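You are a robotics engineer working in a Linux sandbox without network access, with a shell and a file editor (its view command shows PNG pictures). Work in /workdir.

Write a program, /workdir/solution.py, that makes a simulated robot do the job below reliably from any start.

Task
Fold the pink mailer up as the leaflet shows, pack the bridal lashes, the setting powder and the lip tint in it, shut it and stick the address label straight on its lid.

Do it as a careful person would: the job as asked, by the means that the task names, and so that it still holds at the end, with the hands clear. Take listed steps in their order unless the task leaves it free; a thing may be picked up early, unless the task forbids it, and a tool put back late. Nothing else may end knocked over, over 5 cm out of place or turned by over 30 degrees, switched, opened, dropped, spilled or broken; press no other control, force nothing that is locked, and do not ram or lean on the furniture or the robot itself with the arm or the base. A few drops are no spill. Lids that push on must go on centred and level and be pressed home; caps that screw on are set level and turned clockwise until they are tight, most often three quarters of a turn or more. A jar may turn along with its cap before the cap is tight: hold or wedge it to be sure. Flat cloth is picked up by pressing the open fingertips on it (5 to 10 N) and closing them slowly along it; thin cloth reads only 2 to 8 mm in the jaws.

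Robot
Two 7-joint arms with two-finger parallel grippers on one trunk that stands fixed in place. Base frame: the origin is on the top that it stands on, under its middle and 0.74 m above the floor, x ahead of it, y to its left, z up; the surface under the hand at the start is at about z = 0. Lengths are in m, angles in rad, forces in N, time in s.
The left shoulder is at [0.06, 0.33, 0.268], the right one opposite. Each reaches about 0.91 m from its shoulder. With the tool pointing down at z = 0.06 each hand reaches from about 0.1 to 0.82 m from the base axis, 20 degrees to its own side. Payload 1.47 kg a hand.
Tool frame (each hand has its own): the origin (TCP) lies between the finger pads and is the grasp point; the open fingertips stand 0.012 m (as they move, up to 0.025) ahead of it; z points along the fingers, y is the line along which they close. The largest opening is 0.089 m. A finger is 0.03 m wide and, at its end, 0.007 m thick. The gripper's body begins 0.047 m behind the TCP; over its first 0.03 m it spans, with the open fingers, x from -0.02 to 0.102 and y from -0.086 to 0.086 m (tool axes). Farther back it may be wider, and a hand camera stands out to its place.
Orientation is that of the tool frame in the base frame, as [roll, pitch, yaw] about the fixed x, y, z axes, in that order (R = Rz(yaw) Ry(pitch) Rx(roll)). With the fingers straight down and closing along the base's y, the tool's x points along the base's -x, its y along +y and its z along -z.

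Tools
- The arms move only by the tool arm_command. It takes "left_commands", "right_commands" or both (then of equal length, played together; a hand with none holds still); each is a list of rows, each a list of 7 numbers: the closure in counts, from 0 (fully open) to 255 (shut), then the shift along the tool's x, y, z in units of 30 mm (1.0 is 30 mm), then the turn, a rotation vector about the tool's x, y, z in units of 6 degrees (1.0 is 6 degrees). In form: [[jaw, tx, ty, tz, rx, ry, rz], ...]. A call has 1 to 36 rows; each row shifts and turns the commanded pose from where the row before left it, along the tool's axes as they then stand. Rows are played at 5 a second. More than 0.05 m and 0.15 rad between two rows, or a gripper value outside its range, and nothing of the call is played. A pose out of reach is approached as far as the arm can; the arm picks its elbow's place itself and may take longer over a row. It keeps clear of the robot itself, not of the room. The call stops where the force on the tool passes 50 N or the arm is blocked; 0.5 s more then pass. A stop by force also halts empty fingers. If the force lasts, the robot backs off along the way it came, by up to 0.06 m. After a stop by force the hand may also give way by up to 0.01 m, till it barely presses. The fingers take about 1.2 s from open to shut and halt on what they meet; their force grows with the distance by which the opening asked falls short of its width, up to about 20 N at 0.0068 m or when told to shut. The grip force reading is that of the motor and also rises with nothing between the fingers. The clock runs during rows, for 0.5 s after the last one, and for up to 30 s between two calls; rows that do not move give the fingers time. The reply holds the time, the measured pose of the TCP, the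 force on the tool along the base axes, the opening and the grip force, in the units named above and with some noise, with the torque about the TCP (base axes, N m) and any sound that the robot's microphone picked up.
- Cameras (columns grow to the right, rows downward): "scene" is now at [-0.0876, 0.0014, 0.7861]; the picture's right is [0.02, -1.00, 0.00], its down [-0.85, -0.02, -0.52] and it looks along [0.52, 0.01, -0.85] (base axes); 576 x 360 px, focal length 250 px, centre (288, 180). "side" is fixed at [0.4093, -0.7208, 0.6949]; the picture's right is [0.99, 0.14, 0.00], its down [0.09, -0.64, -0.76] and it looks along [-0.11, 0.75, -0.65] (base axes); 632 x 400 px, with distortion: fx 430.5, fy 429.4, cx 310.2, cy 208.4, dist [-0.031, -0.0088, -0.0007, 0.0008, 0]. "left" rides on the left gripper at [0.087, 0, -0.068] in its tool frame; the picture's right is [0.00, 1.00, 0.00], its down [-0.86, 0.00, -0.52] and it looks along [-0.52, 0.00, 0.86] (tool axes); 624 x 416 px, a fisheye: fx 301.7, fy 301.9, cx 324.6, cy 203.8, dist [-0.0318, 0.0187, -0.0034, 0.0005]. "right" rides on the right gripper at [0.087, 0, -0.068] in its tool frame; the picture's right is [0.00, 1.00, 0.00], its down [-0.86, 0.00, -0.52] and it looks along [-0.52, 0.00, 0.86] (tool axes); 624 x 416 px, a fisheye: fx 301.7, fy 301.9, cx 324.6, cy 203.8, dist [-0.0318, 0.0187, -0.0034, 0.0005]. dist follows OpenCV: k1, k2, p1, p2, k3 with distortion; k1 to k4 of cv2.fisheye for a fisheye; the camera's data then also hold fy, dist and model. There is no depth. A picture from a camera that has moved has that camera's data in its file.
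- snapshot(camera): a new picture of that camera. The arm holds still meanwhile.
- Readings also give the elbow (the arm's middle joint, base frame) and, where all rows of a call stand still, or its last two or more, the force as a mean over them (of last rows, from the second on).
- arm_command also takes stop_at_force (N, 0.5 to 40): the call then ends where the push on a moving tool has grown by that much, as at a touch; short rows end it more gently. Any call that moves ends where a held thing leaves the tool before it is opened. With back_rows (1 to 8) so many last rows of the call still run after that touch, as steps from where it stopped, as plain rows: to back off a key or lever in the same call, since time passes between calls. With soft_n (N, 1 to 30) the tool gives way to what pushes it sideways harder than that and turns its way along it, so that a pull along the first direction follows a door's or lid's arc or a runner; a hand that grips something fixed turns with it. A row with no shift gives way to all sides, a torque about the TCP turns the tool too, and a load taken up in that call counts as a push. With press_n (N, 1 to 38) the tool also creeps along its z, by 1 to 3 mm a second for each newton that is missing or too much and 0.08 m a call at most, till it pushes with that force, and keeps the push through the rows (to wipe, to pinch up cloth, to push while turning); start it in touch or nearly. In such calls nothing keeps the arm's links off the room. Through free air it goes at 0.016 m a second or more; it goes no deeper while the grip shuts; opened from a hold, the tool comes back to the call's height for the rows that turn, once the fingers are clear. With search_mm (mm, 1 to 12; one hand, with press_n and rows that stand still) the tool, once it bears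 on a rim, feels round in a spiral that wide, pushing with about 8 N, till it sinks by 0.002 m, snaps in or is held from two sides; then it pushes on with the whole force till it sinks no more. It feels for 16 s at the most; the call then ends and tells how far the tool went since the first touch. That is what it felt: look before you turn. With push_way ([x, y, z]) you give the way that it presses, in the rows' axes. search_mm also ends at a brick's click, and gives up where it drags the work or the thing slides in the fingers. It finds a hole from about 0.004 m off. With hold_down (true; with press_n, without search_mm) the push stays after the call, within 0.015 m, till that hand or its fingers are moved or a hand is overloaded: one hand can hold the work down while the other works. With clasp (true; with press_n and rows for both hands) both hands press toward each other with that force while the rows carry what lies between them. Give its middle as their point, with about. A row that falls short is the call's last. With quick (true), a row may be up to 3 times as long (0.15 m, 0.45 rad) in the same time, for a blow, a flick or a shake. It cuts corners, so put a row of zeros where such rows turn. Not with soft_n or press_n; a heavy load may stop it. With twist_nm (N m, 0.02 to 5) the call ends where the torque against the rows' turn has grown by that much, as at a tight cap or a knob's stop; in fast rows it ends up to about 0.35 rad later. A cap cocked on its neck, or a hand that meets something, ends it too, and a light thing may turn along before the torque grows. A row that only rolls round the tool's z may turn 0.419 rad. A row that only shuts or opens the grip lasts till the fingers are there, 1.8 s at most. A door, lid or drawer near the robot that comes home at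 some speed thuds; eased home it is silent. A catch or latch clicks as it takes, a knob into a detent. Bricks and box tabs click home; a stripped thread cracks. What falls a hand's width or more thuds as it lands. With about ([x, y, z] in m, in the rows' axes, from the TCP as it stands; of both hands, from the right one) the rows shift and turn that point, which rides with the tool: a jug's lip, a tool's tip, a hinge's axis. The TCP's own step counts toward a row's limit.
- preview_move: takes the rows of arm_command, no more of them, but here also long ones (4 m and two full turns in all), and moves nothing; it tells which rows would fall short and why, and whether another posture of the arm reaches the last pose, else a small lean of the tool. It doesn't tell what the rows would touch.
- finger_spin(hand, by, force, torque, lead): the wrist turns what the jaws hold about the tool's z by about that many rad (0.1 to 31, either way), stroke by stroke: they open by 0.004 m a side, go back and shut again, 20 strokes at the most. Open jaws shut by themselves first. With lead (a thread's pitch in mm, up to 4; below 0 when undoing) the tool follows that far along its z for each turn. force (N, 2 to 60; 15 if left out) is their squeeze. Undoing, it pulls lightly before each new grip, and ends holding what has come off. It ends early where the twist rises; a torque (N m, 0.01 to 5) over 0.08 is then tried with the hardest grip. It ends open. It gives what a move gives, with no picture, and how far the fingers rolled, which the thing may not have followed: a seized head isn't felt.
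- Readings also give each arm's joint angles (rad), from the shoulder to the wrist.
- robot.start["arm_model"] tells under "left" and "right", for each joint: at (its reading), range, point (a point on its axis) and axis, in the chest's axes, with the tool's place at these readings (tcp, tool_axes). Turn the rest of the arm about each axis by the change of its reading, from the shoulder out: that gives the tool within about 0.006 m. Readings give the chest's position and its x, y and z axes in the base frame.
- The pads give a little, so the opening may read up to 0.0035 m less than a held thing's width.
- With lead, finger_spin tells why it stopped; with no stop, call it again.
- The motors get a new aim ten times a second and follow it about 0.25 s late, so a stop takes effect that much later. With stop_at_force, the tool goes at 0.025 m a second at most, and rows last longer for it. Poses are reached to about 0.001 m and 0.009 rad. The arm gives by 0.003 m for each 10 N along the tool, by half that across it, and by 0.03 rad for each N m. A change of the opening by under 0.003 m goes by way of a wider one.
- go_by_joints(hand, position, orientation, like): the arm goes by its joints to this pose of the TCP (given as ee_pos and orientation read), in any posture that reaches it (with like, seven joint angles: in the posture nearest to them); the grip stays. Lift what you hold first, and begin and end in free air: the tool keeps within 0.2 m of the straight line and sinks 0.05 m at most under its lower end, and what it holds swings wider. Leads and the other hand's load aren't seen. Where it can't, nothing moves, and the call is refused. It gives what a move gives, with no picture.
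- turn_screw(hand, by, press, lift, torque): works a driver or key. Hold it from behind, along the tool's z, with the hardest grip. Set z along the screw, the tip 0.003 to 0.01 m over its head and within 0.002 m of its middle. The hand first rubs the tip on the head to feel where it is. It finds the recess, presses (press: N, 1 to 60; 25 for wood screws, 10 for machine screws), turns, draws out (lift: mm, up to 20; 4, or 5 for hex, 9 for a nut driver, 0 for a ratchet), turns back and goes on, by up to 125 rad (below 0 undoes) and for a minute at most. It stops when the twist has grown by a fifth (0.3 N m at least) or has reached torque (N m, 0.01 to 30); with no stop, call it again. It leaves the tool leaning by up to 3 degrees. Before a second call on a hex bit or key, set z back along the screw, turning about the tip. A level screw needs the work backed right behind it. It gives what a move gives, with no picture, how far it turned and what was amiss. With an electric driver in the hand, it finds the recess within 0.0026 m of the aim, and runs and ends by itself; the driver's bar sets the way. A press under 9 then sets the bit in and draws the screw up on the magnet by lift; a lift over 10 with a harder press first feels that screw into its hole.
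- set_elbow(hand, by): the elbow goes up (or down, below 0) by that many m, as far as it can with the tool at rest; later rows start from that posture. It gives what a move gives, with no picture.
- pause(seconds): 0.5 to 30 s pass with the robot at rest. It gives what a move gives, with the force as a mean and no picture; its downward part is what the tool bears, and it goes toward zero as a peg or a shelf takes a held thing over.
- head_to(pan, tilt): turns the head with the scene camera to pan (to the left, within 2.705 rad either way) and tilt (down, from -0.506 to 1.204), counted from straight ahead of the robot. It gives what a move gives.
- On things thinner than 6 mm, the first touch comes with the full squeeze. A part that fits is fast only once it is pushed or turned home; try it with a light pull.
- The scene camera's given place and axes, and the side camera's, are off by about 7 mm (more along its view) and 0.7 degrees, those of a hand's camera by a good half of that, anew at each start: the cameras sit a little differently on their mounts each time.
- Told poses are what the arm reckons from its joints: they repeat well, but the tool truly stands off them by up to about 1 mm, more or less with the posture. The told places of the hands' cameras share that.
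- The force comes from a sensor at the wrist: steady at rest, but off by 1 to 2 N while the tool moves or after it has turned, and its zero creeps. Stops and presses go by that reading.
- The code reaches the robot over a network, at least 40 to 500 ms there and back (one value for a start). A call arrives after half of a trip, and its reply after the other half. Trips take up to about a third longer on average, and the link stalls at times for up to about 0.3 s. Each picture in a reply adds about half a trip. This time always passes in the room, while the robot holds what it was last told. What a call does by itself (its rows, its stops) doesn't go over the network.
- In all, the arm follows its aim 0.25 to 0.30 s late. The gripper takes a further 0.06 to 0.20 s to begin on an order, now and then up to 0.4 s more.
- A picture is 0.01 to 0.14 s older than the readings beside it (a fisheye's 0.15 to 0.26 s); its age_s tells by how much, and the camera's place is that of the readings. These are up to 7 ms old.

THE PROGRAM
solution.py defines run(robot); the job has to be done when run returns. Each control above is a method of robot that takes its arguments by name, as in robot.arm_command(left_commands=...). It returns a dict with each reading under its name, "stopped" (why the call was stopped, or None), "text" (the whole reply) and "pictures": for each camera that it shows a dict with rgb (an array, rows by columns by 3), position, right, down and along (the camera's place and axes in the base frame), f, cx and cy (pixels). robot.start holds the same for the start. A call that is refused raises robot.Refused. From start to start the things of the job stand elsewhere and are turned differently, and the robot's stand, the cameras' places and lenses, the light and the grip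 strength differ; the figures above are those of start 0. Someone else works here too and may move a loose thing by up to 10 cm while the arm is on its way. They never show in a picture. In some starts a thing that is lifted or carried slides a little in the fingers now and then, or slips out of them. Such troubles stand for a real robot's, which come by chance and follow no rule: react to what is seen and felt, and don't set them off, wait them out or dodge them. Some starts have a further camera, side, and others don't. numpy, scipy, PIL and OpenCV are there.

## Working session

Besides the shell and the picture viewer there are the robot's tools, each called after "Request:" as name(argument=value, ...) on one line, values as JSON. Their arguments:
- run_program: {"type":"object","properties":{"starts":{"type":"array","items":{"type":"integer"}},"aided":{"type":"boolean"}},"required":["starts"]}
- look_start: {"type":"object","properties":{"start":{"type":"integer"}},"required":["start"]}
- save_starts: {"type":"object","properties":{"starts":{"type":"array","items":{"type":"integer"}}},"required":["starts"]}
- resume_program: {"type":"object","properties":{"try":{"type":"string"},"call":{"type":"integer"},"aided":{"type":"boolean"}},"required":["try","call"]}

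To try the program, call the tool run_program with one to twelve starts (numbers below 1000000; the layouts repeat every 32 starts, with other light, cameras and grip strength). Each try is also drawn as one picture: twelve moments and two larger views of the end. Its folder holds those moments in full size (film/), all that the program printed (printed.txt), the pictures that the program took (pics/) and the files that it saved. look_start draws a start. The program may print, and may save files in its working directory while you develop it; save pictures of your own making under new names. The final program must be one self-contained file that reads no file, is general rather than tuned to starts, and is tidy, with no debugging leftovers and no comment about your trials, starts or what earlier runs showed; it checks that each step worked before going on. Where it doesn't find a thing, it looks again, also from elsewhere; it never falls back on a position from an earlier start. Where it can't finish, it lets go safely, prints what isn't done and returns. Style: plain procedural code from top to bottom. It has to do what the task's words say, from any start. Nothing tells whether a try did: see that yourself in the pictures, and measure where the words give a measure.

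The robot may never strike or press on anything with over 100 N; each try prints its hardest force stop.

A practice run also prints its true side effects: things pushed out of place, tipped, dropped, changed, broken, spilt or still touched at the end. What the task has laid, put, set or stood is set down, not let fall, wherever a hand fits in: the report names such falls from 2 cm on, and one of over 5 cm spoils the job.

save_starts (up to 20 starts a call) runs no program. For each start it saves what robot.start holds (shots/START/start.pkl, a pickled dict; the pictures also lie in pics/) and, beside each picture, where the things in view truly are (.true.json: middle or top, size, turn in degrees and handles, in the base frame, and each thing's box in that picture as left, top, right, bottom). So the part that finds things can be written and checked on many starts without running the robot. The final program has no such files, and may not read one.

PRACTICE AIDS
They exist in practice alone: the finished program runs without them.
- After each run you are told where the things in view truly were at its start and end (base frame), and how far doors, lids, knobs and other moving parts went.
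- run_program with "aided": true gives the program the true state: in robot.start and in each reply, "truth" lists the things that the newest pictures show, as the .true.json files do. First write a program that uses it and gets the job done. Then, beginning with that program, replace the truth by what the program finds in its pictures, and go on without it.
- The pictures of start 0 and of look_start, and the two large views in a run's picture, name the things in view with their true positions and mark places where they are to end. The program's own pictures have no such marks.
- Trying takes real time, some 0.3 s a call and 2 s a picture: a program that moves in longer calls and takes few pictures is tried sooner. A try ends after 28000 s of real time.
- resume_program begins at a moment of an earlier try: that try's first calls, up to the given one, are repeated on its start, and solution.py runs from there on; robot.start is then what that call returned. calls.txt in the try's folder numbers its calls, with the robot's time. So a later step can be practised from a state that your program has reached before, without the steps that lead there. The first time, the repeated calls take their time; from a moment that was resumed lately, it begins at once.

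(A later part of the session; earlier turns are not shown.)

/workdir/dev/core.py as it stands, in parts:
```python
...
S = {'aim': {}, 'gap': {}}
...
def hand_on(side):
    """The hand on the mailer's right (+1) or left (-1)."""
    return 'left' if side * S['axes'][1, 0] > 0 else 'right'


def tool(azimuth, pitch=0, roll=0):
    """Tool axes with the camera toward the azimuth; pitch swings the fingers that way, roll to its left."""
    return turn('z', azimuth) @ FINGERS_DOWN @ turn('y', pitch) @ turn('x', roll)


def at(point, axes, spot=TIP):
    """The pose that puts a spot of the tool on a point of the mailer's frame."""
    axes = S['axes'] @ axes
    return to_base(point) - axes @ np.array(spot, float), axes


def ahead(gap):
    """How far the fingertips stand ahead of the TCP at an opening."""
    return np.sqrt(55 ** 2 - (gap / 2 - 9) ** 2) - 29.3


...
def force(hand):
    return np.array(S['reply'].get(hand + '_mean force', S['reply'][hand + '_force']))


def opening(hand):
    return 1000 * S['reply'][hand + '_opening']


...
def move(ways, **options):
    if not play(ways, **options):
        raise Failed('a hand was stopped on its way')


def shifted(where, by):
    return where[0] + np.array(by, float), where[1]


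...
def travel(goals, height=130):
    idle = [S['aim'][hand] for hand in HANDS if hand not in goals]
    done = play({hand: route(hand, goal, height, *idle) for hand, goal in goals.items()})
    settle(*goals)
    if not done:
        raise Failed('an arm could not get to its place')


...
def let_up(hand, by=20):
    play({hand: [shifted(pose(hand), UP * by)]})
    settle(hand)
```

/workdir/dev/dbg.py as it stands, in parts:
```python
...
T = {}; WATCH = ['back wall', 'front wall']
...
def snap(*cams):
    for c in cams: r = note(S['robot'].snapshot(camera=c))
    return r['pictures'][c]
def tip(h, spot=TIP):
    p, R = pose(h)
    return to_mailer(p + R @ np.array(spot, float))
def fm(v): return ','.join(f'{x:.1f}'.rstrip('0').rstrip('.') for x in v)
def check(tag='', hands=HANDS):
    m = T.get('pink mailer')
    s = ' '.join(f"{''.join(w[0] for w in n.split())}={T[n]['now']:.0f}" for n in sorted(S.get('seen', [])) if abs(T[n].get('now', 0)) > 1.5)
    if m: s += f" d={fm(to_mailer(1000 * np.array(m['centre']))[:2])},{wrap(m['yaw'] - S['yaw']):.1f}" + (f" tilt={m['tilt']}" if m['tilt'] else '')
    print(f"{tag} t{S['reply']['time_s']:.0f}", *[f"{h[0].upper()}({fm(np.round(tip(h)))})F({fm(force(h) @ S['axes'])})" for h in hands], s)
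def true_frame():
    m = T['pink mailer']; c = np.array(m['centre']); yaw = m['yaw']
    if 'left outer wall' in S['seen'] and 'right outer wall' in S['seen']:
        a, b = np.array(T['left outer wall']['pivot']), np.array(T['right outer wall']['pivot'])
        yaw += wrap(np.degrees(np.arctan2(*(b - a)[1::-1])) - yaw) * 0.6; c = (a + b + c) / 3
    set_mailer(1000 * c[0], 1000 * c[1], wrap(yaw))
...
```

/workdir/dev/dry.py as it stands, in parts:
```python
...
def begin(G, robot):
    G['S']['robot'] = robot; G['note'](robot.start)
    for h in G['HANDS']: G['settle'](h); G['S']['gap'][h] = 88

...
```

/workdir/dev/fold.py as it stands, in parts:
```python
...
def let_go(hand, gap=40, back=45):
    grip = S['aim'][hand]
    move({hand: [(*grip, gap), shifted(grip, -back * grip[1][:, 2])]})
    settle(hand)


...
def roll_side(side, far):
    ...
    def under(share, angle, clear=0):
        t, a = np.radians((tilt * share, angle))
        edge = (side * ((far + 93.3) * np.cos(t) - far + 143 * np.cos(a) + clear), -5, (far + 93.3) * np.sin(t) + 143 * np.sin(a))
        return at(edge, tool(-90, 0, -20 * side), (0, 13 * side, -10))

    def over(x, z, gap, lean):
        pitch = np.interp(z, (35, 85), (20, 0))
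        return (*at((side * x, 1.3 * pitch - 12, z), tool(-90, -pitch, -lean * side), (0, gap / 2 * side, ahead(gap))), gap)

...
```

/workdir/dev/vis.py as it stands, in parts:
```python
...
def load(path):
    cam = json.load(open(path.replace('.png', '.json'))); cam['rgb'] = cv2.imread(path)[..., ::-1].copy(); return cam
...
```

```bash
cd /workdir && cat dev/fold.py && cat dev/dbg.py && cat dev/e1.py && cat dev/e2.py && cat dev/mk.sh
```

```text
# ---------------------------------------------------------------- folding

def outward(side, pitch=0, lean=0):
    """Tool axes with the camera toward a side; the hand leans toward the mailer's front."""
    return tool(90 - 90 * side, pitch, lean * side)


def touch_table(hand, where):
    """Feels for the table under a pose and tells how much higher it lies."""
    nudge(hand, -11 * UP, step=2, stop_at_force=5)
    return pose(hand)[0][2] - where[0][2]


def raise_front(side=1):
    holder, worker = hand_on(side), hand_on(-side)
    travel({holder: (*at((55 * side, 22, 6), tool(-90)), 0)})
    hold(holder, (0, 3, 0))
    gap, rise = 44, 8
    half, crease, level = gap / 2 + 2.3, np.array([-45 * side, -51.5, 1.5]), np.zeros(3)

    def behind(angle, lap, inset=0, pitch=0, roll=0, yaw=0):
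        axes = tool(-90, -pitch) @ turn('z', side * yaw) @ turn('x', -side * roll)
        edge = (0, -68.8 + inset - half * np.sin(np.radians(abs(yaw))), -1.5)
        spot = (-16, 0, ahead(gap) - lap + half * np.tan(np.radians(roll)))
        return at(crease + turn('x', -angle) @ edge + level, axes, spot)

    beside = behind(0, 0, -5, yaw=3)
    travel({worker: (*shifted(beside, 5 * UP), gap)})
    level[2] = touch_table(worker, beside) + 0.4
    move({worker: [behind(0, 0, -1, yaw=3)]})
    roll, lifted = np.degrees(np.arcsin(rise / 2 / half)), np.degrees(rise / 68.8)
    way = [behind(0, 0, yaw=3)] * 4 + [behind(0, 0, roll=roll * k, yaw=3) for k in (0.5, 1)]
    way += [behind(0, 0, roll=roll, yaw=yaw) for yaw in (0, -3, -3)]
    way += [behind(lifted * (1 + k), rise, roll=roll * (1 - k), yaw=-3) for k in (0.5, 1)]
    way += [behind(angle, rise) for angle in np.linspace(2 * lifted, 35, 7)[1:]]
    move({worker: way}, press_n=7, push_way=[-1, 0, 0])
    way = [behind(a, 8 + (a - 35) / 6, pitch=(a - 35) / 2.5) for a in (45, 60, 75, 90)]
    way += [behind(a, 0, 17, 25) for a in (105, 120, 132, 142)]
    move({worker: way})
    snap('side', 'scene'); check('front max')
    wait(7)
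    move({worker: way[-2::-1]})
    let_up(holder)
    settle(worker)


def lever_back(side):
    """Creases the back wall by swinging the base up by its front wall, which the hand on that side grips."""
    lifter, holder = hand_on(side), hand_on(-side)
    travel({holder: (*at((-55 * side, 90, 7), outward(-side, 0, -5)), 0)})
    hold(holder, push=27)

    def raised(angle):
        wall = turn('x', -0.33 * angle)
        return at((0, 51.5, 1.5) + turn('x', -angle) @ (0, -103, 0) + wall @ (55 * side, 0, 38), wall @ outward(side, -5))

    move({lifter: [raised(a) for a in (11, 22, 33, 44, 55, 68)]})
    wait(2)
    move({lifter: [raised(a) for a in (58, 46, 34)]})
    let_up(holder, 100)
    move({lifter: [raised(a) for a in (22, 10, 0)]})


def push_back(side, rest=27):
    holder, worker = hand_on(-side), hand_on(side)

    def behind(x, radius, angle, lean, lap=0, above=0):
        axes = tool(90, -lean, side * np.interp(x, (0, 120), (0, 8)))
        return at((x * side, 51.5, 1.5 + above) + turn('x', angle) @ (0, radius, -1.5), axes, (-16, 0, 25 - lap))

    wall = turn('x', 18)
    move({worker: [at((55 * side, -51.5, 1.5) + wall @ (0, 0, 38), wall @ outward(side, -5))]})
    travel({holder: (*at((-70 * side, -28, 5), tool(-90, -17), (16, 0, 25)), 0)}, 120)
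    hold(holder, (0, -3, 0), 30)
    snap('side'); check('held')
    let_go(worker)
    travel({worker: (*behind(122, 170, rest - 2, 8, 30), 0)}, 170)
    snap('side'); check('p0')
    way = [behind(122, 149, *p) for p in ((rest + 5, 8, 30), (rest + 15, 8, 25), (60, 10, 20), (75, 14, 18), (90, 22, 18))]
    way += [behind(*p) for p in ((100, 122, 98, 22), (60, 115, 100, 22), (-10, 90, 100, 22))]
    fold = [behind(-55, *p) for p in ((69, 103, 22, 0, 13), (69, 116, 22, 0, 11), (69, 130, 24, 0, 7), (60, 143, 26), (58, 152, 27), (58, 159, 27))]
    move({worker: way})
    snap('side'); check('p1')
    move({worker: fold})
    wait(8)
    snap('side'); check('back max')
    move({worker: [behind(-55, 55, a, 26) for a in (140, 120, 95, 65)] + [behind(-10, 90, 35, 24), behind(20, 140, 28, 15)]})
    let_up(holder)
    settle(worker)


def carry(hand, x, y, yaw):
    """Slides the mailer, which the hand grips, to a new place."""
    position, axes = S['aim'][hand]
    spot, attitude = to_mailer(position), S['axes'].T @ axes
    start = np.r_[S['origin'][:2], S['yaw']]
    way = []
    for share in np.linspace(0, 1, 9)[1:]:
        set_mailer(*(start + share * (np.array([x, y, yaw]) - start)))
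        way.append(at(spot, attitude, (0, 0, 0)))
    return move({hand: way})


def front_grip(side, lean, tilt=0, far=0):
    """The pose of a hand on the front wall, with the mailer tilted up about the end on that hand's side."""
    axes, end = turn('x', lean) @ outward(side, -20), far * side
    tip = turn('y', tilt * side)
    return at((end, -51.5, 1.5) + tip @ (turn('x', lean) @ (-end, 0, 38)), tip @ axes)


def grip_front(side, middle=True):
    hand, grip = hand_on(side), front_grip(side, 0) if middle else at((55 * side, -51.5, 39.5), outward(side, -5))
    travel({hand: (*shifted(grip, -50 * grip[1][:, 2]), 66)})
    move({hand: [grip, (*grip, 0)]})


def let_go(hand, gap=40, back=45):
    grip = S['aim'][hand]
    move({hand: [(*grip, gap), shifted(grip, -back * grip[1][:, 2])]})
    settle(hand)


def park(side, height=260):
    travel({hand_on(side): at((240 * side, -20, 260), outward(side))}, height)
    straighten(hand_on(side))


def fold_ears(side, slack):
    worker = hand_on(side)

    def behind(wall, angle, reach=37, clear=0):
        b = np.radians(angle)
        give = np.interp(angle, (0, 90, 170), (0, 1.5, 5)) * slack * (wall > 0)
        off = 1.5 + (5 if wall > 0 else 8) * abs(np.cos(b)) + clear
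        point = (side * (90 + reach * np.cos(b) + off * np.sin(b)), wall * (51.5 - reach * np.sin(b) + off * np.cos(b) + give),
                 np.interp(angle, (60, 150), (22, 17)))
        lean = np.interp(angle, (30, 150), (0, 25 if wall > 0 else -10))
        return at(point, outward(side, np.interp(angle, (60, 150), (-25, -15)), lean), (-16, 0, 25))

    travel({worker: (*shifted(behind(1, 0, 58, 16), S['axes'] @ [20 * side, -60, 0]), 0)}, 100)
    for wall in (1, -1):
        way = [behind(wall, 0, 58, 16), behind(wall, 0, 37, 16)] + [behind(wall, a) for a in (0, 30, 60, 90, 120, 145, 160, 170)]
        move({worker: way})
        wait(3)
        move({worker: [behind(wall, a) for a in (150, 120, 90, 60)] + [behind(wall, 30, 70)]})


def right_back_wall(side):
    worker = hand_on(side)
    way = [at((45 * side, y, z), tool(-90, 5), (16, 0, 25)) for y, z in ((235, 115), (205, 135), (170, 165), (120, 188), (70, 195))]
    travel({worker: (*way[0], 0)}, 250)
    move({worker: way})
    snap('side'); check('pushed')
    move({worker: way[:1:-1] + [shifted(way[1], 35 * UP)]})
    snap('side'); check('righted')


def roll_side(side, far):
    holder, worker = hand_on(-side), hand_on(side)
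    tilt = np.degrees(np.arcsin(65 / (far + 93.3)))

    def under(share, angle, clear=0):
        t, a = np.radians((tilt * share, angle))
        edge = (side * ((far + 93.3) * np.cos(t) - far + 143 * np.cos(a) + clear), -5, (far + 93.3) * np.sin(t) + 143 * np.sin(a))
        return at(edge, tool(-90, 0, -20 * side), (0, 13 * side, -10))

    def over(x, z, gap, lean):
        pitch = np.interp(z, (35, 85), (20, 0))
        return (*at((side * x, 1.3 * pitch - 12, z), tool(-90, -pitch, -lean * side), (0, gap / 2 * side, ahead(gap))), gap)

    travel({worker: (*shifted(under(1, tilt - 4, 25), 70 * UP), 0)}, 250)
    move({holder: [front_grip(-side, 10 * (far > 100)), front_grip(-side, 10 * (far > 100), tilt, far)]})
    move({worker: [under(1, tilt - 4, 25), under(1, tilt - 4, 5)]})
    steps = ((1, tilt + 4, 10), (1, 30, 10), (0.67, 37, 10), (0.33, 45, 10), (0, 55, 10), (0, 65, 5), (0, 76, 0), (0, 88, 0))
    move({worker: [under(*step[:2]) for step in steps],
          holder: [front_grip(-side, lean * (far > 100), tilt * share, far) for share, _, lean in steps]})
    move({worker: [over(90, 108, 15, 20), over(78, 104, 30, 20), over(66, 96, 40, 20), over(59, 84, 40, 20), over(58, 70, 40, 20),
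                   over(57, 55, 40, 15), over(56, 42, 40, 8), over(62, 33, 33, 0), over(70, 30, 25, 0), over(78, 32, 17, 0), over(81.5, 32, 12, 0)]})
    snap(worker); check('near'); print(opening(worker))
    down = dict(push_way=(S['aim'][worker][1].T @ -UP).tolist())
    move({worker: [over(81.5, 22, 12, 0)]})
    for k in range(6):
        play({worker: [shifted(S['aim'][worker], S['axes'] @ (1.5 * side * (k > 0), 0, 0))] * 4}, press_n=8, **down)
        snap(worker); print(fm(tip(worker)), fm(force(worker) @ S['axes']), [round(T[('left ' if side < 0 else 'right ') + n]['now']) for n in ('outer wall', 'wall top', 'inner wall')], end='|')
    play({worker: [(*S['aim'][worker], 0)] * 5}, press_n=8, **down)
    print(opening(worker)); snap(worker); check('shut')
    play({worker: [S['aim'][worker]] * 5}, press_n=20, **down)
    print(opening(worker)); snap(worker); check('pressed')
    settle(worker)
    let_go(worker, 30, 70)
    snap(worker); check('rel')


def make_side(side, first):
    park(side)
    grip_front(-side)
    fold_ears(side, 0.7 * first)
    if first:
        right_back_wall(side)
    roll_side(side, 236.4 if first else 94.8)
    let_go(hand_on(-side))

np.set_printoptions(suppress=True, precision=1, linewidth=170)
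T = {}; WATCH = ['back wall', 'front wall']
def note(reply):
    if 'left_ee_pos' in reply:
        S['reply'] = reply
        odd = [l for l in reply['text'].split('\n') if ('out of reach' in l or 'limit' in l or 'blocked' in l or 'sound' in l or 'click' in l or 'left the' in l) ]
        if odd: print('   !', ' | '.join(odd)[:260])
    if reply.get('truth'):
        S['seen'] = [t['name'].replace('pink mailer ', '') for t in reply['truth']]
        for t in reply['truth']: T[t['name'].replace('pink mailer ', '')] = t
    return reply
def snap(*cams):
    for c in cams: r = note(S['robot'].snapshot(camera=c))
    return r['pictures'][c]
def tip(h, spot=TIP):
    p, R = pose(h)
    return to_mailer(p + R @ np.array(spot, float))
def fm(v): return ','.join(f'{x:.1f}'.rstrip('0').rstrip('.') for x in v)
def check(tag='', hands=HANDS):
    m = T.get('pink mailer')
    s = ' '.join(f"{''.join(w[0] for w in n.split())}={T[n]['now']:.0f}" for n in sorted(S.get('seen', [])) if abs(T[n].get('now', 0)) > 1.5)
    if m: s += f" d={fm(to_mailer(1000 * np.array(m['centre']))[:2])},{wrap(m['yaw'] - S['yaw']):.1f}" + (f" tilt={m['tilt']}" if m['tilt'] else '')
    print(f"{tag} t{S['reply']['time_s']:.0f}", *[f"{h[0].upper()}({fm(np.round(tip(h)))})F({fm(force(h) @ S['axes'])})" for h in hands], s)
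def true_frame():
    m = T['pink mailer']; c = np.array(m['centre']); yaw = m['yaw']
    if 'left outer wall' in S['seen'] and 'right outer wall' in S['seen']:
        a, b = np.array(T['left outer wall']['pivot']), np.array(T['right outer wall']['pivot'])
        yaw += wrap(np.degrees(np.arctan2(*(b - a)[1::-1])) - yaw) * 0.6; c = (a + b + c) / 3
    set_mailer(1000 * c[0], 1000 * c[1], wrap(yaw))
def begin(robot):
    S['robot'] = robot
    note(robot.start)
    if 'reply' not in S: wait(0.5)
    for h in HANDS:
        settle(h); S['gap'][h] = opening(h) if S['reply'][h + '_grasp_force'] < 5 else 0
def stepwise(ways, cam='side', **options):
    for k in range(max(len(w) for w in ways.values())):
        ok = play({h: [w[k]] for h, w in ways.items()}, **options)
        if cam: snap(cam)
        print(fm(force(list(ways)[0]) @ S['axes']), round(opening(list(ways)[0]), 1), S['reply'][list(ways)[0] + '_grasp_force'], [round(T[n]['now']) for n in WATCH if n in T], end=' | ')
        if not ok: raise Failed('stop')
def run(robot):
    try: trial(robot)
    except Failed as e:
        import traceback; print('FAILED', e, [f'{f.name}:{f.lineno}' for f in traceback.extract_tb(e.__traceback__)][1:]); snap('scene'); check('at fail')
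LOG = []
_play = play
def play(ways, step=45.0, **options):
    import sys
    before = {h: (S['aim'][h], list(S['reply'][h + '_joint angles'])) for h in ways}
    ok = _play(ways, step, **options)
    f = sys._getframe(1); names = []
    while f: names.append(f'{f.f_code.co_name}:{f.f_lineno}'); f = f.f_back
    for h, way in ways.items():
        LOG.append(dict(hand=h, q0=before[h][1], q1=list(S['reply'][h + '_joint angles']), ok=ok, t=S['reply']['time_s'], F=force(h), at=names[:4],
                        path=[before[h][0]] + [q for a, b in zip([before[h][0]] + way, way) for q in line(a, b, step)]))
    return ok
_run = run
def run(robot):
    import pickle
    try: _run(robot)
    finally: pickle.dump(LOG, open('log.pkl', 'wb'))

def trial(robot):
    begin(robot); true_frame()
    raise_front(); snap('scene'); true_frame()
    park(1); grip_front(-1, 0); carry('right', 435, 45, 90); snap('side'); true_frame(); lever_back(-1); carry('right', 435, 45, 100); snap('side'); check('lever'); true_frame()
    push_back(-1); snap('side', 'scene'); check('back'); true_frame()
    if T['back wall']['now'] > 60:
        make_side(-1, 1); snap('side', 'scene'); check('side1'); true_frame()

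def trial(robot):
    begin(robot); snap('side'); true_frame(); carry('right', 420, 45, 90)
    push_back(-1); snap('side', 'scene'); check('back'); true_frame()
    if T['back wall']['now'] > 60:
        make_side(-1, 1); snap('side', 'scene'); check('side1'); true_frame()
cd /workdir; cat dev/core.py dev/fold.py dev/dbg.py dev/${1:-e1}.py > solution.py; python3 -m py_compile solution.py
```

```bash
cd /workdir && ls runs | tail -5 && cat runs/053/calls.txt | tail -75 | cut -c1-150; cat runs/053/printed.txt | cut -c1-400
```

```text
049_start0
050_start0
051_start0
052_start0
053_start0cat: runs/053/calls.txt: No such file or directory
cat: runs/053/printed.txt: No such file or directory
```

```bash
cd /workdir && grep -n "def roll_side" -A60 runs/050/solution.py | sed -n 1,75p; python3 -c "
import json
d=json.load(open('shots/0/pics/000_scene.true.json')) if False else None
" ; ls shots/0 shots/0/pics
```

```text
shots/0:
pics
start.pkl

shots/0/pics:
000_left.json
000_left.png
000_left.true.json
000_right.json
000_right.png
000_right.true.json
000_scene.json
000_scene.png
000_scene.true.json
000_side.json
000_side.png
000_side.true.jsongrep: runs/050/solution.py: No such file or directory
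```

```bash
cd /workdir && ls runs/053_start0; cat runs/053_start0/calls.txt | tail -62 | cut -c1-110; cat runs/053_start0/printed.txt | cut -c1-500
```

```text
calls.txt
film
film.png
log.pkl
pics
printed.txt
solution.py
31 69.6 s arm_command
32 73.3 s arm_command
33 74.9 s arm_command
34 76.0 s arm_command
35 76.2 s snapshot
36 78.0 s arm_command
37 86.0 s arm_command
38 88.0 s arm_command
39 88.2 s snapshot
40 91.0 s arm_command
41 91.2 s snapshot
42 93.5 s arm_command
43 102.1 s pause
44 102.3 s snapshot
45 104.8 s arm_command
46 105.7 s arm_command
47 105.9 s snapshot
48 106.2 s snapshot
49 114.3 s arm_command
50 116.2 s arm_command
51 120.2 s arm_command
52 122.9 s arm_command
53 125.0 s arm_command
54 128.0 s arm_command
55 131.7 s pause
56 134.2 s arm_command
57 137.4 s arm_command
58 141.0 s pause
59 143.6 s arm_command
60 148.6 s arm_command
61 151.2 s arm_command
62 151.3 s snapshot
63 153.4 s arm_command
64 153.6 s snapshot
65 157.8 s arm_command
66 159.4 s arm_command
67 161.5 s arm_command
68 164.1 s arm_command
69 167.4 s arm_command
70 167.6 s snapshot
71 168.8 s arm_command
72 170.3 s arm_command
73 170.5 s snapshot
74 172.2 s arm_command
75 172.4 s snapshot
76 174.0 s arm_command
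77 174.2 s snapshot
78 175.8 s arm_command
79 176.0 s snapshot
80 177.7 s arm_command
81 177.9 s snapshot
82 179.5 s arm_command
83 179.7 s snapshot
84 181.9 s arm_command
85 182.1 s snapshot
86 184.0 s arm_command
87 184.1 s snapshot
88 186.0 s arm_command
89 186.2 s snapshot
90 188.0 s arm_command
91 188.2 s snapshot
92 188.5 s snapshot
held t76 L(69,-13,6)F(2.2,2.6,24.6) R(-55,-63,37)F(-0.4,-0.5,-0.6) bw=27 fw=72 d=-0,1,0.0
p0 t88 L(69,-13,6)F(2.8,4.1,29.2) R(-117,218,39)F(2,1.9,-1) bw=27 fw=72 d=0,0,0.0
p1 t91 L(69,-13,6)F(2.4,4,29.1) R(10,52,84)F(1.6,2.9,-0.3) bw=99 fw=72 l=4 d=-0,1,0.0
back max t102 L(70,-14,6)F(2.5,0.5,30.3) R(60,10,29)F(-1.4,8.3,19.5) bw=148 fw=72 l=-68 rbe=-32 tf=3 d=0,0,0.0
back t106 L(75,-6,18)F(2.3,1.2,-2.6) R(-20,190,62)F(2.2,1.4,-0.3) bw=83 fw=72 l=-34 rbe=-15 d=-0,1,0.0
pushed t151 L(-0,-52,39)F(1.7,-0.4,-1.9) R(-45,85,194)F(-0.6,0.2,0) bw=93 fw=93 lbe=94 lfe=89 l=-16 rbe=-15 d=1,0,0.0 tilt=3
righted t153 L(-0,-52,40)F(1.7,0.3,-1.7) R(-45,221,168)F(-0.6,-0,-0.2) bw=82 fw=90 lbe=94 lfe=89 l=-31 rbe=-15 d=1,0,0.0
near t167 L(-0,-51,40)F(-0.1,1,-1.4) R(-88,13,31)F(1.4,-1,0.6) bw=78 fw=90 lbe=90 lfe=90 liw=108 low=90 lwt=69 l=-33 d=1,0,0.0
12.9
   ! stopped in row 1 (right hand): the held thing left the tool; the commanded pose is now the measured one
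-87.3,11.9,19.8 -1.4,-0.2,2.3 [90, 62, 115]|-87.6,11.8,17.2 -0.7,1.1,6.5 [90, 61, 116]|-87.7,11.7,17 0.8,0.1,7.6 [90, 61, 116]|-87.8,11.3,17.3 3.5,-0,7.8 [90, 61, 116]|-88.6,11.3,17 4.7,-0.4,7.4 [90, 61, 116]|-89,11.3,17 5.3,-0.4,7.4 [90, 61, 116]|9.2
shut t182 L(-2,-51,40)F(-2.2,0.6,-1.9) R(-90,11,17)F(3.9,0.1,8.8) bw=79 fw=90 lbe=90 lfe=90 liw=118 low=90 lwt=62 d=0,0,0.0 tilt=1
9.2
pressed t184 L(-2,-51,40)F(-2.2,0.2,-2.3) R(-90,11,17)F(0.9,4.2,18.9) bw=79 fw=90 lbe=90 lfe=90 liw=118 low=90 lwt=62 d=0,0,0.0 tilt=1
rel t186 L(-0,-52,39)F(0.3,-0.1,-2.1) R(-95,-12,74)F(0.7,0.3,1.6) bw=79 fw=90 lbe=88 lfe=89 liw=81 low=83 lwt=41 d=0,0,1.0
side1 t188 L(16,-51,81)F(1.4,0.6,-2.1) R(-95,-12,74)F(0,-0.4,2.3) bw=79 fw=81 lbe=88 lfe=89 liw=80 low=83 lwt=41 l=-35 d=1,0,1.0
```

```bash
cd /workdir && grep -n "def roll_side" -A52 runs/050_start0/solution.py | cut -c1-220; python3 -c "
import json
d=json.load(open('shots/0/pics/000_scene.true.json'))
for t in d['things']: print({k:v for k,v in t.items() if k not in ('box',)})
" | cut -c1-420
```

```text
366:def roll_side(side, far):
367-    holder, worker = hand_on(-side), hand_on(side)
368-    tilt = np.degrees(np.arcsin(65 / (far + 93.3)))
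369-
370-    def under(share, angle, clear=0):
371-        t, a = np.radians((tilt * share, angle))
372-        edge = (side * ((far + 93.3) * np.cos(t) - far + 143 * np.cos(a) + clear), -5, (far + 93.3) * np.sin(t) + 143 * np.sin(a))
373-        return at(edge, tool(-90, 0, -20 * side), (0, 13 * side, -10))
374-
375-    def over(x, z, gap, lean):
376-        return (*at((side * x, -12, z), tool(-90, 0, -lean * side), (0, gap / 2 * side, ahead(gap))), gap)
377-
378-    travel({worker: (*shifted(under(1, tilt - 4, 25), 70 * UP), 0)}, 230)
379-    move({holder: [front_grip(-side, 10 * (far > 100)), front_grip(-side, 10 * (far > 100), tilt, far)]})
380-    move({worker: [under(1, tilt - 4, 25), under(1, tilt - 4, 5)]})
381-    steps = ((1, tilt + 4, 10), (1, 30, 10), (0.67, 37, 10), (0.33, 45, 10), (0, 55, 10), (0, 65, 5), (0, 76, 0), (0, 88, 0))
382-    move({worker: [under(*step[:2]) for step in steps],
383-          holder: [front_grip(-side, lean * (far > 100), tilt * share, far) for share, _, lean in steps]})
384-    snap(worker); check('up')
385-    move({worker: [over(90, 108, 15, 20), over(78, 104, 30, 20), over(66, 96, 40, 20), over(59, 84, 40, 20), over(58, 70, 40, 20),
386-                   over(57, 55, 40, 15), over(56, 42, 40, 8), over(62, 33, 33, 0), over(70, 30, 25, 0), over(78, 32, 17, 0), over(81.5, 32, 12, 0)]})
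387-    snap(worker); check('near'); print(opening(worker))
388-    move({worker: [over(81.5 + k, 32 - 1.3 * k, 12, 0) for k in np.arange(0, 6.1, 0.5)]})
389-    move({worker: [over(90, 24, 0, 0)] * 3 + [over(90, z, 0, 0) for z in (22, 20, 18, 16, 16)]})
390-    print(opening(worker)); snap(worker); check('drawn')
391-    move({worker: [over(81.5, 20, 12, 0)] * 3})
392-    snap(worker); check('eased')
393-    let_go(worker, 30, 60)
394-    snap(worker); check('rel')
395-
396-
397-def press_tab(side):
398-    worker = hand_on(side)
399-    travel({worker: (*at((88 * side, -5, 77), tool(-90)), 0)}, 230)
400-    move({worker: [S['aim'][worker]] * 8}, press_n=14)
401-    let_up(worker)
402-    snap(worker); check('pressed')
403-
404-
405-def make_side(side, first):
406-    park(side)
407-    grip_front(-side)
408-    fold_ears(side, 0.3 * first)
409-    roll_side(side, 236.4 if first else 94.8)
410-    press_tab(side)
411-    let_go(hand_on(-side))
412-
413-np.set_printoptions(suppress=True, precision=1, linewidth=170)
414-T = {}; WATCH = ['back wall', 'front wall']
415-def note(reply):
416-    if 'left_ee_pos' in reply:
417-        S['reply'] = reply
418-        odd = [l for l in reply['text'].split('\n') if ('out of reach' in l or 'limit' in l or 'blocked' in l or 'sound' in l or 'click' in l or 'left the' in l) ]
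{'name': 'pink mailer', 'centre': [0.304, 0.05, 0.002], 'size': [0.186, 0.103, 0.003], 'yaw': 94.0, 'tilt': 0, 'foot_top_z': [0.0, 0.003]}
{'name': 'bridal lashes', 'centre': [0.377, -0.289, 0.013], 'size': [0.1, 0.05, 0.017], 'yaw': 89.0, 'tilt': 0, 'foot_top_z': [0.004, 0.021]}
{'name': 'pink mailer inside', 'top': [0.3, 0.05, 0.003], 'size': [0.142, 0.076], 'yaw': 94.0}
{'name': 'setting powder', 'centre': [0.221, -0.285, 0.013], 'size': [0.056, 0.056, 0.017], 'yaw': 89.0, 'tilt': 0, 'foot_top_z': [0.004, 0.021]}
{'name': 'lip tint', 'centre': [0.299, -0.287, 0.014], 'size': [0.105, 0.024, 0.019], 'yaw': 89.0, 'tilt': 0, 'foot_top_z': [0.004, 0.023]}
{'name': 'address label', 'centre': [0.313, 0.386, 0.076], 'size': [0.089, 0.044, 0.0], 'yaw': 79.0, 'tilt': 0, 'foot_top_z': [0.075, 0.076]}
{'name': 'pink mailer right front ear', 'centre': [0.381, 0.168, 0.002], 'handles': [[0.377, 0.184, 0.002]], 'moves': 'turns', 'axis': [1.0, 0.06, 0.0], 'pivot': [0.385, 0.145, 0.002], 'now': -0.0, 'shut_open': [90.0, 0.0]}
{'name': 'pink mailer front wall', 'centre': [0.39, 0.056, 0.002], 'moves': 'turns', 'axis': [0.06, -1.0, 0.0], 'pivot': [0.356, 0.053, 0.002], 'now': 0.0, 'shut_open': [90.0, 0.0]}
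{'name': 'pink mailer right outer wall', 'centre': [0.296, 0.178, 0.002], 'moves': 'turns', 'axis': [1.0, 0.06, 0.0], 'pivot': [0.298, 0.143, 0.002], 'now': -0.0, 'shut_open': [90.0, 0.0]}
{'name': 'order tray', 'centre': [0.297, -0.287, 0.006], 'size': [0.16, 0.26, 0.011], 'yaw': 89.0, 'tilt': 0, 'foot_top_z': [0.0, 0.011]}
{'name': 'pink mailer right wall top', 'centre': [0.294, 0.215, 0.002], 'moves': 'turns', 'axis': [1.0, 0.06, 0.0], 'pivot': [0.294, 0.212, 0.002], 'now': -0.0, 'shut_open': [90.0, 0.0]}
{'name': 'pink mailer left inner wall', 'centre': [0.317, -0.152, 0.002], 'handles': [[0.319, -0.179, 0.002]], 'moves': 'turns', 'axis': [-1.0, -0.06, 0.0], 'pivot': [0.315, -0.119, 0.002], 'now': -0.0, 'shut_open': [90.0, 0.0]}
{'name': 'pink mailer right inner wall', 'centre': [0.291, 0.252, 0.002], 'handles': [[0.29, 0.279, 0.002]], 'moves': 'turns', 'axis': [1.0, 0.06, 0.0], 'pivot': [0.293, 0.219, 0.002], 'now': -0.0, 'shut_open': [90.0, 0.0]}
{'name': 'pink mailer left front ear', 'centre': [0.396, -0.057, 0.002], 'handles': [[0.393, -0.074, 0.002]], 'moves': 'turns', 'axis': [-1.0, -0.06, 0.0], 'pivot': [0.397, -0.034, 0.002], 'now': -0.0, 'shut_open': [90.0, 0.0]}
{'name': 'pink mailer left wall top', 'centre': [0.315, -0.116, 0.002], 'moves': 'turns', 'axis': [-1.0, -0.06, 0.0], 'pivot': [0.315, -0.112, 0.002], 'now': -0.0, 'shut_open': [90.0, 0.0]}
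{'name': 'pink mailer right back ear', 'centre': [0.213, 0.157, 0.002], 'handles': [[0.215, 0.174, 0.002]], 'moves': 'turns', 'axis': [1.0, 0.06, 0.0], 'pivot': [0.212, 0.134, 0.002], 'now': 0.0, 'shut_open': [90.0, 0.0]}
```

```bash
cd /workdir && for r in 031 032 033 034 035 036 037 038 039 040 041; do for d in runs/${r}_start*; do echo "== $d"; grep -E "click|lwt|rwt" $d/printed.txt | sed -E 's/L\([^)]*\)F\([^)]*\)//; s/ d=.*//' | cut -c1-150 | tail -9; done; done
```

```text
== runs/031_start0
== runs/032_start0
== runs/033_start0
up t138  R(-99,-4,106)F(-1.3,0.3,-0.1) bw=60 fw=90 lbe=92 lfe=93 liw=5 low=88 lwt=6
over t140  R(-77,-5,64)F(-0.9,-0.7,2.6) bw=60 fw=90 lbe=92 lfe=93 liw=11 low=90 lwt=82
down t142  R(-79,-5,34)F(-0.4,-0.1,1.8) bw=60 fw=90 lbe=89 lfe=91 liw=63 low=88 lwt=86
pinched t146  R(-90,-5,31)F(-1.4,-1,5.5) bw=60 fw=90 lbe=90 lfe=90 liw=110 low=90 lwt=70
rel t148  R(-91,-4,88)F(-1.3,-0.6,0.5) bw=60 fw=90 lbe=90 lfe=90 liw=109 low=90 lwt=70
end t150  R(-90,-4,88)F(-1,-1,0.6) bw=60 fw=90 lbe=90 lfe=90 liw=108 low=90 lwt=70
== runs/034_start0
press 5 t151  R(-88,-5,73)F(-1.1,-0.2,3) bw=60 fw=90 lbe=90 lfe=90 liw=100 low=90 lwt=80
   ! heard: click
["right joints allow a turn about the tool's z of: [2.269, -3.84]", 'heard: click']
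press 15 t153  R(-86,-5,72)F(-3.4,4,13.9) bw=60 fw=90 lbe=91 lfe=90 liw=99 low=90 lwt=80
rel t154  R(-89,-3,91)F(-1.2,-0.6,0.6) bw=60 fw=90 lbe=90 lfe=90 liw=99 low=90 lwt=81
 0 t160  R(-80,183,29)F(-5,4.4,2.9) bw=66 fw=91 lfe=90 liw=99 llw=-6 low=90 lwt=80 l=-48
 1 t162  R(-27,149,30)F(-11.7,32.7,8.9) bw=68 fw=91 lbe=90 lfe=90 liw=99 low=90 lwt=80 l=-44
 2 t164  R(-13,131,40)F(-2.8,3.6,0.2) bw=69 fw=91 lbe=90 lfe=90 liw=101 low=90 lwt=78 l=-37 tf=-3
at fail t164  R(-13,131,40)F(-2.8,3.6,0.2) bw=69 fw=91 lbe=90 lfe=90 liw=101 low=90 lwt=78 l=-37 tf=-3
== runs/035_start0
 2 t163  R(-105,94,124)F(-0.5,2.2,-0.7) bw=66 fw=91 lfe=90 liw=99 llw=4 low=90 lwt=81 l=14
 3 t164  R(-105,71,127)F(-1.5,3.3,-1.3) fw=91 lbe=90 lfe=90 liw=99 llw=7 low=90 lwt=81 l=28
 4 t165  R(-105,49,130)F(-0.7,3.6,-0.8) fw=91 lbe=90 lfe=90 liw=99 llw=5 low=90 lwt=81 l=44
rel t167  R(-106,189,83)F(-0.3,-0.1,0.3) bw=68 fw=91 lbe=90 lfe=90 liw=99 low=90 lwt=81
later t179  R(-106,189,83)F(-0.4,-0,0.3) bw=67 fw=90 lbe=90 lfe=90 liw=99 low=90 lwt=81
 0 t180  R(-106,189,83)F(-0.6,-0,0) bw=67 fw=90 lbe=90 lfe=90 liw=99 low=90 lwt=81
 1 t182  R(-106,189,83)F(-0.6,0.1,0.3) bw=67 fw=90 lbe=90 lfe=90 liw=99 low=90 lwt=81
 2 t183  R(-106,189,83)F(-0.6,-0.1,0.1) bw=67 fw=90 lbe=90 lfe=90 liw=99 low=90 lwt=81
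end t191  R(-106,189,83)F(-0.7,-0.1,0.3) bw=67 fw=90 lfe=90 liw=99 low=90 lwt=81 l=16
== runs/036_start0
== runs/037_start0
rel t144  R(-91,-5,90)F(-1.3,-0.8,0.9) bw=67 fw=90 lbe=85 lfe=89 liw=64 low=56 lwt=41
pushed t151  R(-106,52,128)F(-1.1,2.3,-0.3) bw=93 fw=93 lfe=89 liw=59 low=48 lwt=38 l=-4
pressed t161  R(-88,-4,90)F(-1.2,-0.5,0.4) bw=72 fw=90 lfe=89 liw=65 low=44 lwt=42 l=-17
side1 t163  R(-88,-4,91)F(-1.1,-0.5,0.8) bw=72 fw=80 lbe=93 lfe=89 liw=65 low=44 lwt=42 l=-17
up t203  R(0,-52,40)F(-1.1,0.9,1.4) bw=60 fw=89 lfe=89 liw=58 low=44 rbe=88 rfe=95 riw=5 row=88 rwt=6
rel t209  R(0,-51,40)F(-0.3,0.5,0.8) bw=60 fw=89 lfe=89 liw=58 low=44 rbe=89 rfe=90 riw=109 row=90 rwt=70
   ! heard: click
pressed t215  R(0,-51,40)F(0.3,1,0.6) bw=60 fw=89 lfe=89 liw=58 low=44 rbe=89 rfe=90 riw=99 row=90 rwt=81
side2 t225  R(-258,-20,201)F(0,-0.1,0.8) lfe=89 liw=58 low=44 lwt=38 rfe=90 row=90 rwt=81
== runs/038_start0
up t132  R(-99,-4,105)F(-1.5,-0.2,0.3) bw=58 fw=90 lbe=88 lfe=92 liw=5 low=88 lwt=6
pinch t136  R(-90,-11,29)F(1.7,-1.1,0.8) bw=58 fw=90 lbe=90 lfe=90 liw=115 low=90 lwt=65
pushed t145  R(-91,-12,30)F(-2.4,-2.5,2.8) bw=70 fw=90 lbe=90 lfe=90 liw=116 low=90 lwt=64 l=29 rlw=6
drawn t148  R(-89,-13,28)F(-5.6,2.3,19.9) bw=71 fw=89 lbe=90 lfe=90 liw=116 low=90 lwt=63 l=30 rlw=6
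rel t152  R(-90,-12,79)F(-1.4,-1.1,0.6) bw=70 fw=81 lbe=89 lfe=89 liw=100 low=88 lwt=49 l=5
at fail t155  R(-88,-6,113)F(-1.5,-0.8,1.8) bw=76 fw=90 lbe=88 lfe=89 liw=69 low=51 lwt=35
== runs/039_start0
== runs/040_start0
up t153  R(-99,-5,106)F(-1.6,-0.2,-0.1) bw=8 fw=86 lbe=2 lfe=89 liw=5 low=88 lwt=6 rfe=-10
near t156  R(-83,-13,35)F(3.4,0.1,3.2) bw=8 fw=86 lfe=89 liw=83 low=89 lwt=84 rfe=-10
[89.2, 79.9, 89.1][89.2, 79.1, 90.4][89.2, 78.6, 91.3][89.2, 78.1, 92.0][89.2, 77.2, 93.3][89.2, 76.5, 94.5]   ! heard: click
drawn t166  R(-85,-15,27)F(-1.8,2.2,20.3) bw=8 fw=88 lbe=2 lfe=90 liw=99 low=90 lwt=81 rfe=-10
eased t168  R(-87,-13,21)F(-0,-1.1,1.2) bw=8 fw=86 lfe=89 liw=96 low=90 lwt=84 rfe=-10
rel t170  R(-88,-12,80)F(-1.1,-0.9,-0.3) bw=8 fw=86 lbe=2 lfe=89 liw=96 low=90 lwt=84 rfe=-10
pushed t177  R(-105,61,128)F(-0.8,0.6,-0.8) bw=8 fw=86 lbe=2 lfe=89 liw=96 llw=20 low=90 lwt=84 rfe=-10
pressed t187  R(-89,-6,89)F(-1.6,-1.2,0.2) bw=8 fw=87 lbe=3 lfe=89 liw=88 low=90 lwt=92 rfe=-10
side1 t189  R(-89,-6,89)F(-1.2,-1.1,0.3) bw=8 fw=87 lfe=89 liw=88 low=90 lwt=92 rfe=-10
== runs/041_start0
```

```bash
cd /workdir
python3 - <<'E'
s=open('dev/fold.py').read()
a=s.index("    def over(x, z, gap, lean):"); b=s.index("    travel({worker: (*shifted(under(1")
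s=s[:a]+'''    def over(x, z, gap, lean):
        return (*at((side * x, -12, z), tool(-90, 0, -lean * side), (0, gap / 2 * side, ahead(gap))), gap)

'''+s[b:]
a=s.index("    move({worker: [over(90, 108"); b=s.index("def make_side")
s=s[:a]+'''    move({worker: [over(90, 108, 15, 20), over(78, 104, 30, 20), over(66, 96, 40, 20), over(59, 84, 40, 20), over(58, 70, 40, 20),
                   over(57, 55, 40, 15), over(56, 42, 40, 8), over(62, 35, 33, 0), over(70, 35, 25, 0), over(78, 40, 17, 0)]})
    def show(tag):
        snap(worker); print(tag, fm(tip(worker)), fm(force(worker) @ S['axes']), round(opening(worker), 1), S['reply'][worker + '_grasp_force'], [T[('left ' if side < 0 else 'right ') + n]['now'] for n in ('outer wall', 'wall top', 'inner wall')])
    show('17')
    move({worker: [over(81.5, 42, 13, 0)] * 2}); show('13')
    move({worker: [over(85.5, 40, 9, 0), over(85.5, 38, 9, 0), over(85.5, 36, 9, 0)]}); show('9')
    move({worker: [over(85.5, 22, 9, 0)]}, step=2); show('drawn')
    move({worker: [over(82.5, 22, 15, 0)] * 2}); show('15')
    let_go(worker, 30, 70)
    snap(worker); check('rel')


def press_tab(side):
    worker = hand_on(side)
    move({worker: [(*at((88 * side, -5, 92), tool(-90)), 0), at((88 * side, -5, 77), tool(-90))]})
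    move({worker: [S['aim'][worker]] * 8}, press_n=14)
    let_up(worker)
    snap(worker); check('pressed')


'''+s[b:]
s=s.replace("    roll_side(side, 236.4 if first else 94.8)\n","    roll_side(side, 236.4 if first else 94.8)\n    press_tab(side)\n")
open('dev/fold.py','w').write(s)
open('dev/e2.py','w').write('''
def trial(robot):
    begin(robot); snap('side'); true_frame()
    roll_side(-1, 236.4); press_tab(-1); let_go('left')
''')
E
sh dev/mk.sh e2
```

```text
(no output)
```

Request:
resume_program(try="053_start0", call=64, aided=true)

```text
start 0: the program ran to its end; ended at 184 s after 23 calls; force stops 0; side effects: gift left inner is still touched; picture: runs/054_start0/film.png
truly, at the start (base frame, m): pink mailer middle [0.304, 0.05, 0.002], turned 94.0 degrees; bridal lashes middle [0.377, -0.289, 0.013], turned 89.0 degrees; pink mailer inside top [0.3, 0.05, 0.003], turned 94.0 degrees; setting powder middle [0.221, -0.285, 0.013], turned 89.0 degrees; lip tint middle [0.299, -0.287, 0.014], turned 89.0 degrees; address label middle [0.313, 0.386, 0.076], turned 79.0 degrees; pink mailer right front ear middle [0.381, 0.168, 0.002], turned to -0.0 degrees (shut 90.0, open 0.0); pink mailer front wall middle [0.39, 0.056, 0.002], turned to 0.0 degrees (shut 90.0, open 0.0); pink mailer right outer wall middle [0.296, 0.178, 0.002], turned to -0.0 degrees (shut 90.0, open 0.0); order tray middle [0.297, -0.287, 0.006], turned 89.0 degrees; pink mailer right wall top middle [0.294, 0.215, 0.002], turned to -0.0 degrees (shut 90.0, open 0.0); pink mailer left inner wall middle [0.317, -0.152, 0.002], turned to -0.0 degrees (shut 90.0, open 0.0); pink mailer right inner wall middle [0.291, 0.252, 0.002], turned to -0.0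 degrees (shut 90.0, open 0.0); pink mailer left front ear middle [0.396, -0.057, 0.002], turned to -0.0 degrees (shut 90.0, open 0.0); pink mailer left wall top middle [0.315, -0.116, 0.002], turned to -0.0 degrees (shut 90.0, open 0.0); pink mailer right back ear middle [0.213, 0.157, 0.002], turned to 0.0 degrees (shut 90.0, open 0.0)
truly, at the end (base frame, m): pink mailer middle [0.419, 0.046, 0.002], turned 90.0 degrees; bridal lashes middle [0.377, -0.289, 0.013], turned 89.0 degrees; pink mailer inside top [0.415, 0.046, 0.003], turned 90.0 degrees; setting powder middle [0.221, -0.285, 0.013], turned 89.0 degrees; lip tint middle [0.299, -0.287, 0.014], turned 89.0 degrees; address label middle [0.313, 0.386, 0.076], turned 79.0 degrees; pink mailer left inner wall middle [0.419, -0.072, 0.071], turned to 70.9 degrees (shut 90.0, open 0.0); pink mailer front wall middle [0.476, 0.046, 0.035], turned to 81.3 degrees (shut 90.0, open 0.0); pink mailer left front ear middle [0.453, -0.044, 0.038], turned to 88.6 degrees (shut 90.0, open 0.0); pink mailer left back ear middle [0.383, -0.043, 0.038], turned to 91.7 degrees (shut 90.0, open 0.0); pink mailer left wall top middle [0.42, -0.1, 0.05], turned to 37.1 degrees (shut 90.0, open 0.0); pink mailer left outer wall middle [0.419, -0.074, 0.024], turned to 40.7 degrees (shut 90.0, open 0.0); pink mailer left lid wing middle [0.319, -0.062, 0.104], turned to 1.0 degrees (shut 90.0, open 0.0); pink mailer right front ear middle [0.475, 0.159, 0.034], turned to -0.3 degrees (shut 90.0, open 0.0); pink mailer back wall middle [0.361, 0.046, 0.035], turned to 78.3 degrees (shut 90.0, open 0.0); pink mailer lid middle [0.318, 0.046, 0.104], turned to -33.9 degrees (shut 90.0, open 0.0)
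truly, parts that move: pink mailer right front ear turns from 90 (shut) to 0 (open) degrees: -0 at the start, -0.4 to -0 on the way, -0.3 at the end; pink mailer front wall turns from 90 (shut) to 0 (open) degrees: 0 at the start, 0 to 92.7 on the way, 81.3 at the end; pink mailer right outer wall turns from 90 (shut) to 0 (open) degrees: -0 at the start, -0 to 2.5 on the way, 0.4 at the end; pink mailer right wall top turns from 90 (shut) to 0 (open) degrees: -0 at the start, -0 to -0 on the way, -0 at the end; pink mailer left inner wall turns from 90 (shut) to 0 (open) degrees: -0 at the start, -0 to 119.6 on the way, 70.9 at the end; pink mailer right inner wall turns from 90 (shut) to 0 (open) degrees: -0 at the start, -0 to -0 on the way, -0 at the end; pink mailer left front ear turns from 90 (shut) to 0 (open) degrees: -0 at the start, -1.4 to 154.6 on the way, 88.6 at the end; pink mailer left wall top turns from 90 (shut) to 0 (open) degrees: -0 at the start, -0 to 68.7 on the way, 37.1 at the end
   ! stopped in row 10 (right hand): the held thing left the tool; the commanded pose is now the measured one
17 -86.7,-11.1,41 0.5,0,0.3 17.2 2.0 [89.2, 68.5, 98.0]
13 -89.3,-11.7,41.5 -2.1,0.4,-1.6 9.9 13.6 [89.4, 62.3, 103.6]
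9 -89.4,-12.9,39.9 -0.9,1,6.6 9.6 5.7 [90.3, 62.2, 117.5]
   ! stopped in row 6 (right hand): the held thing left the tool; the commanded pose is now the measured one
drawn -90.1,-12.8,24.5 0.2,-1.1,2.6 9.9 2.4 [90.4, 59.8, 119.4]
15 -91,-12.3,23.6 0.5,-0.2,0.1 14.9 0.9 [90.2, 59.3, 118.2]
rel t177 L(-1,-51,39)F(1.9,0.3,-1.7) R(-91,-12,93)F(-0.7,-0.6,0) bw=78 fw=90 lbe=87 lfe=89 liw=69 low=51 lwt=36 d=-0,-0,0.0
pressed t182 L(-1,-52,40)F(1.3,0.1,-1.6) R(-88,-4,91)F(-0.6,-0.6,0.2) bw=78 fw=90 lbe=92 lfe=89 liw=71 low=41 lwt=37 l=-34 d=-0,-0,0.0
```

```bash
cd /workdir
python3 - <<'E'
s=open('dev/fold.py').read()
s=s.replace("(side * x, -12, z), tool(-90, 0, -lean * side)","(side * x, -3, z), tool(-90, 0, -lean * side)")
a=s.index("    show('17')"); b=s.index("    let_go(worker, 30, 70)")
s=s[:a]+'''    show('17')
    def wedge(z, span):
        lean = np.degrees((17 - span) / (71 - z))
        return over(94.8 - span, z, 17, -lean)
    for z, span in ((42, 14), (38, 12), (34, 10.5), (30, 9), (26, 7.5), (22, 6.5), (20, 9), (18, 11)):
        move({worker: [wedge(z, span)]}, step=2); show(span)
    move({worker: [wedge(20, 15)]}); show('eased')
'''+s[b:]
s=s.replace("over(70, 35, 25, 0), over(78, 40, 17, 0)]","over(70, 40, 25, 0), over(70, 46, 25, 0), over(78, 46, 17, 0), over(78, 46, 17, 0)]")
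open('dev/fold.py','w').write(s)
E
sh dev/mk.sh e2
```

```text
(no output)
```

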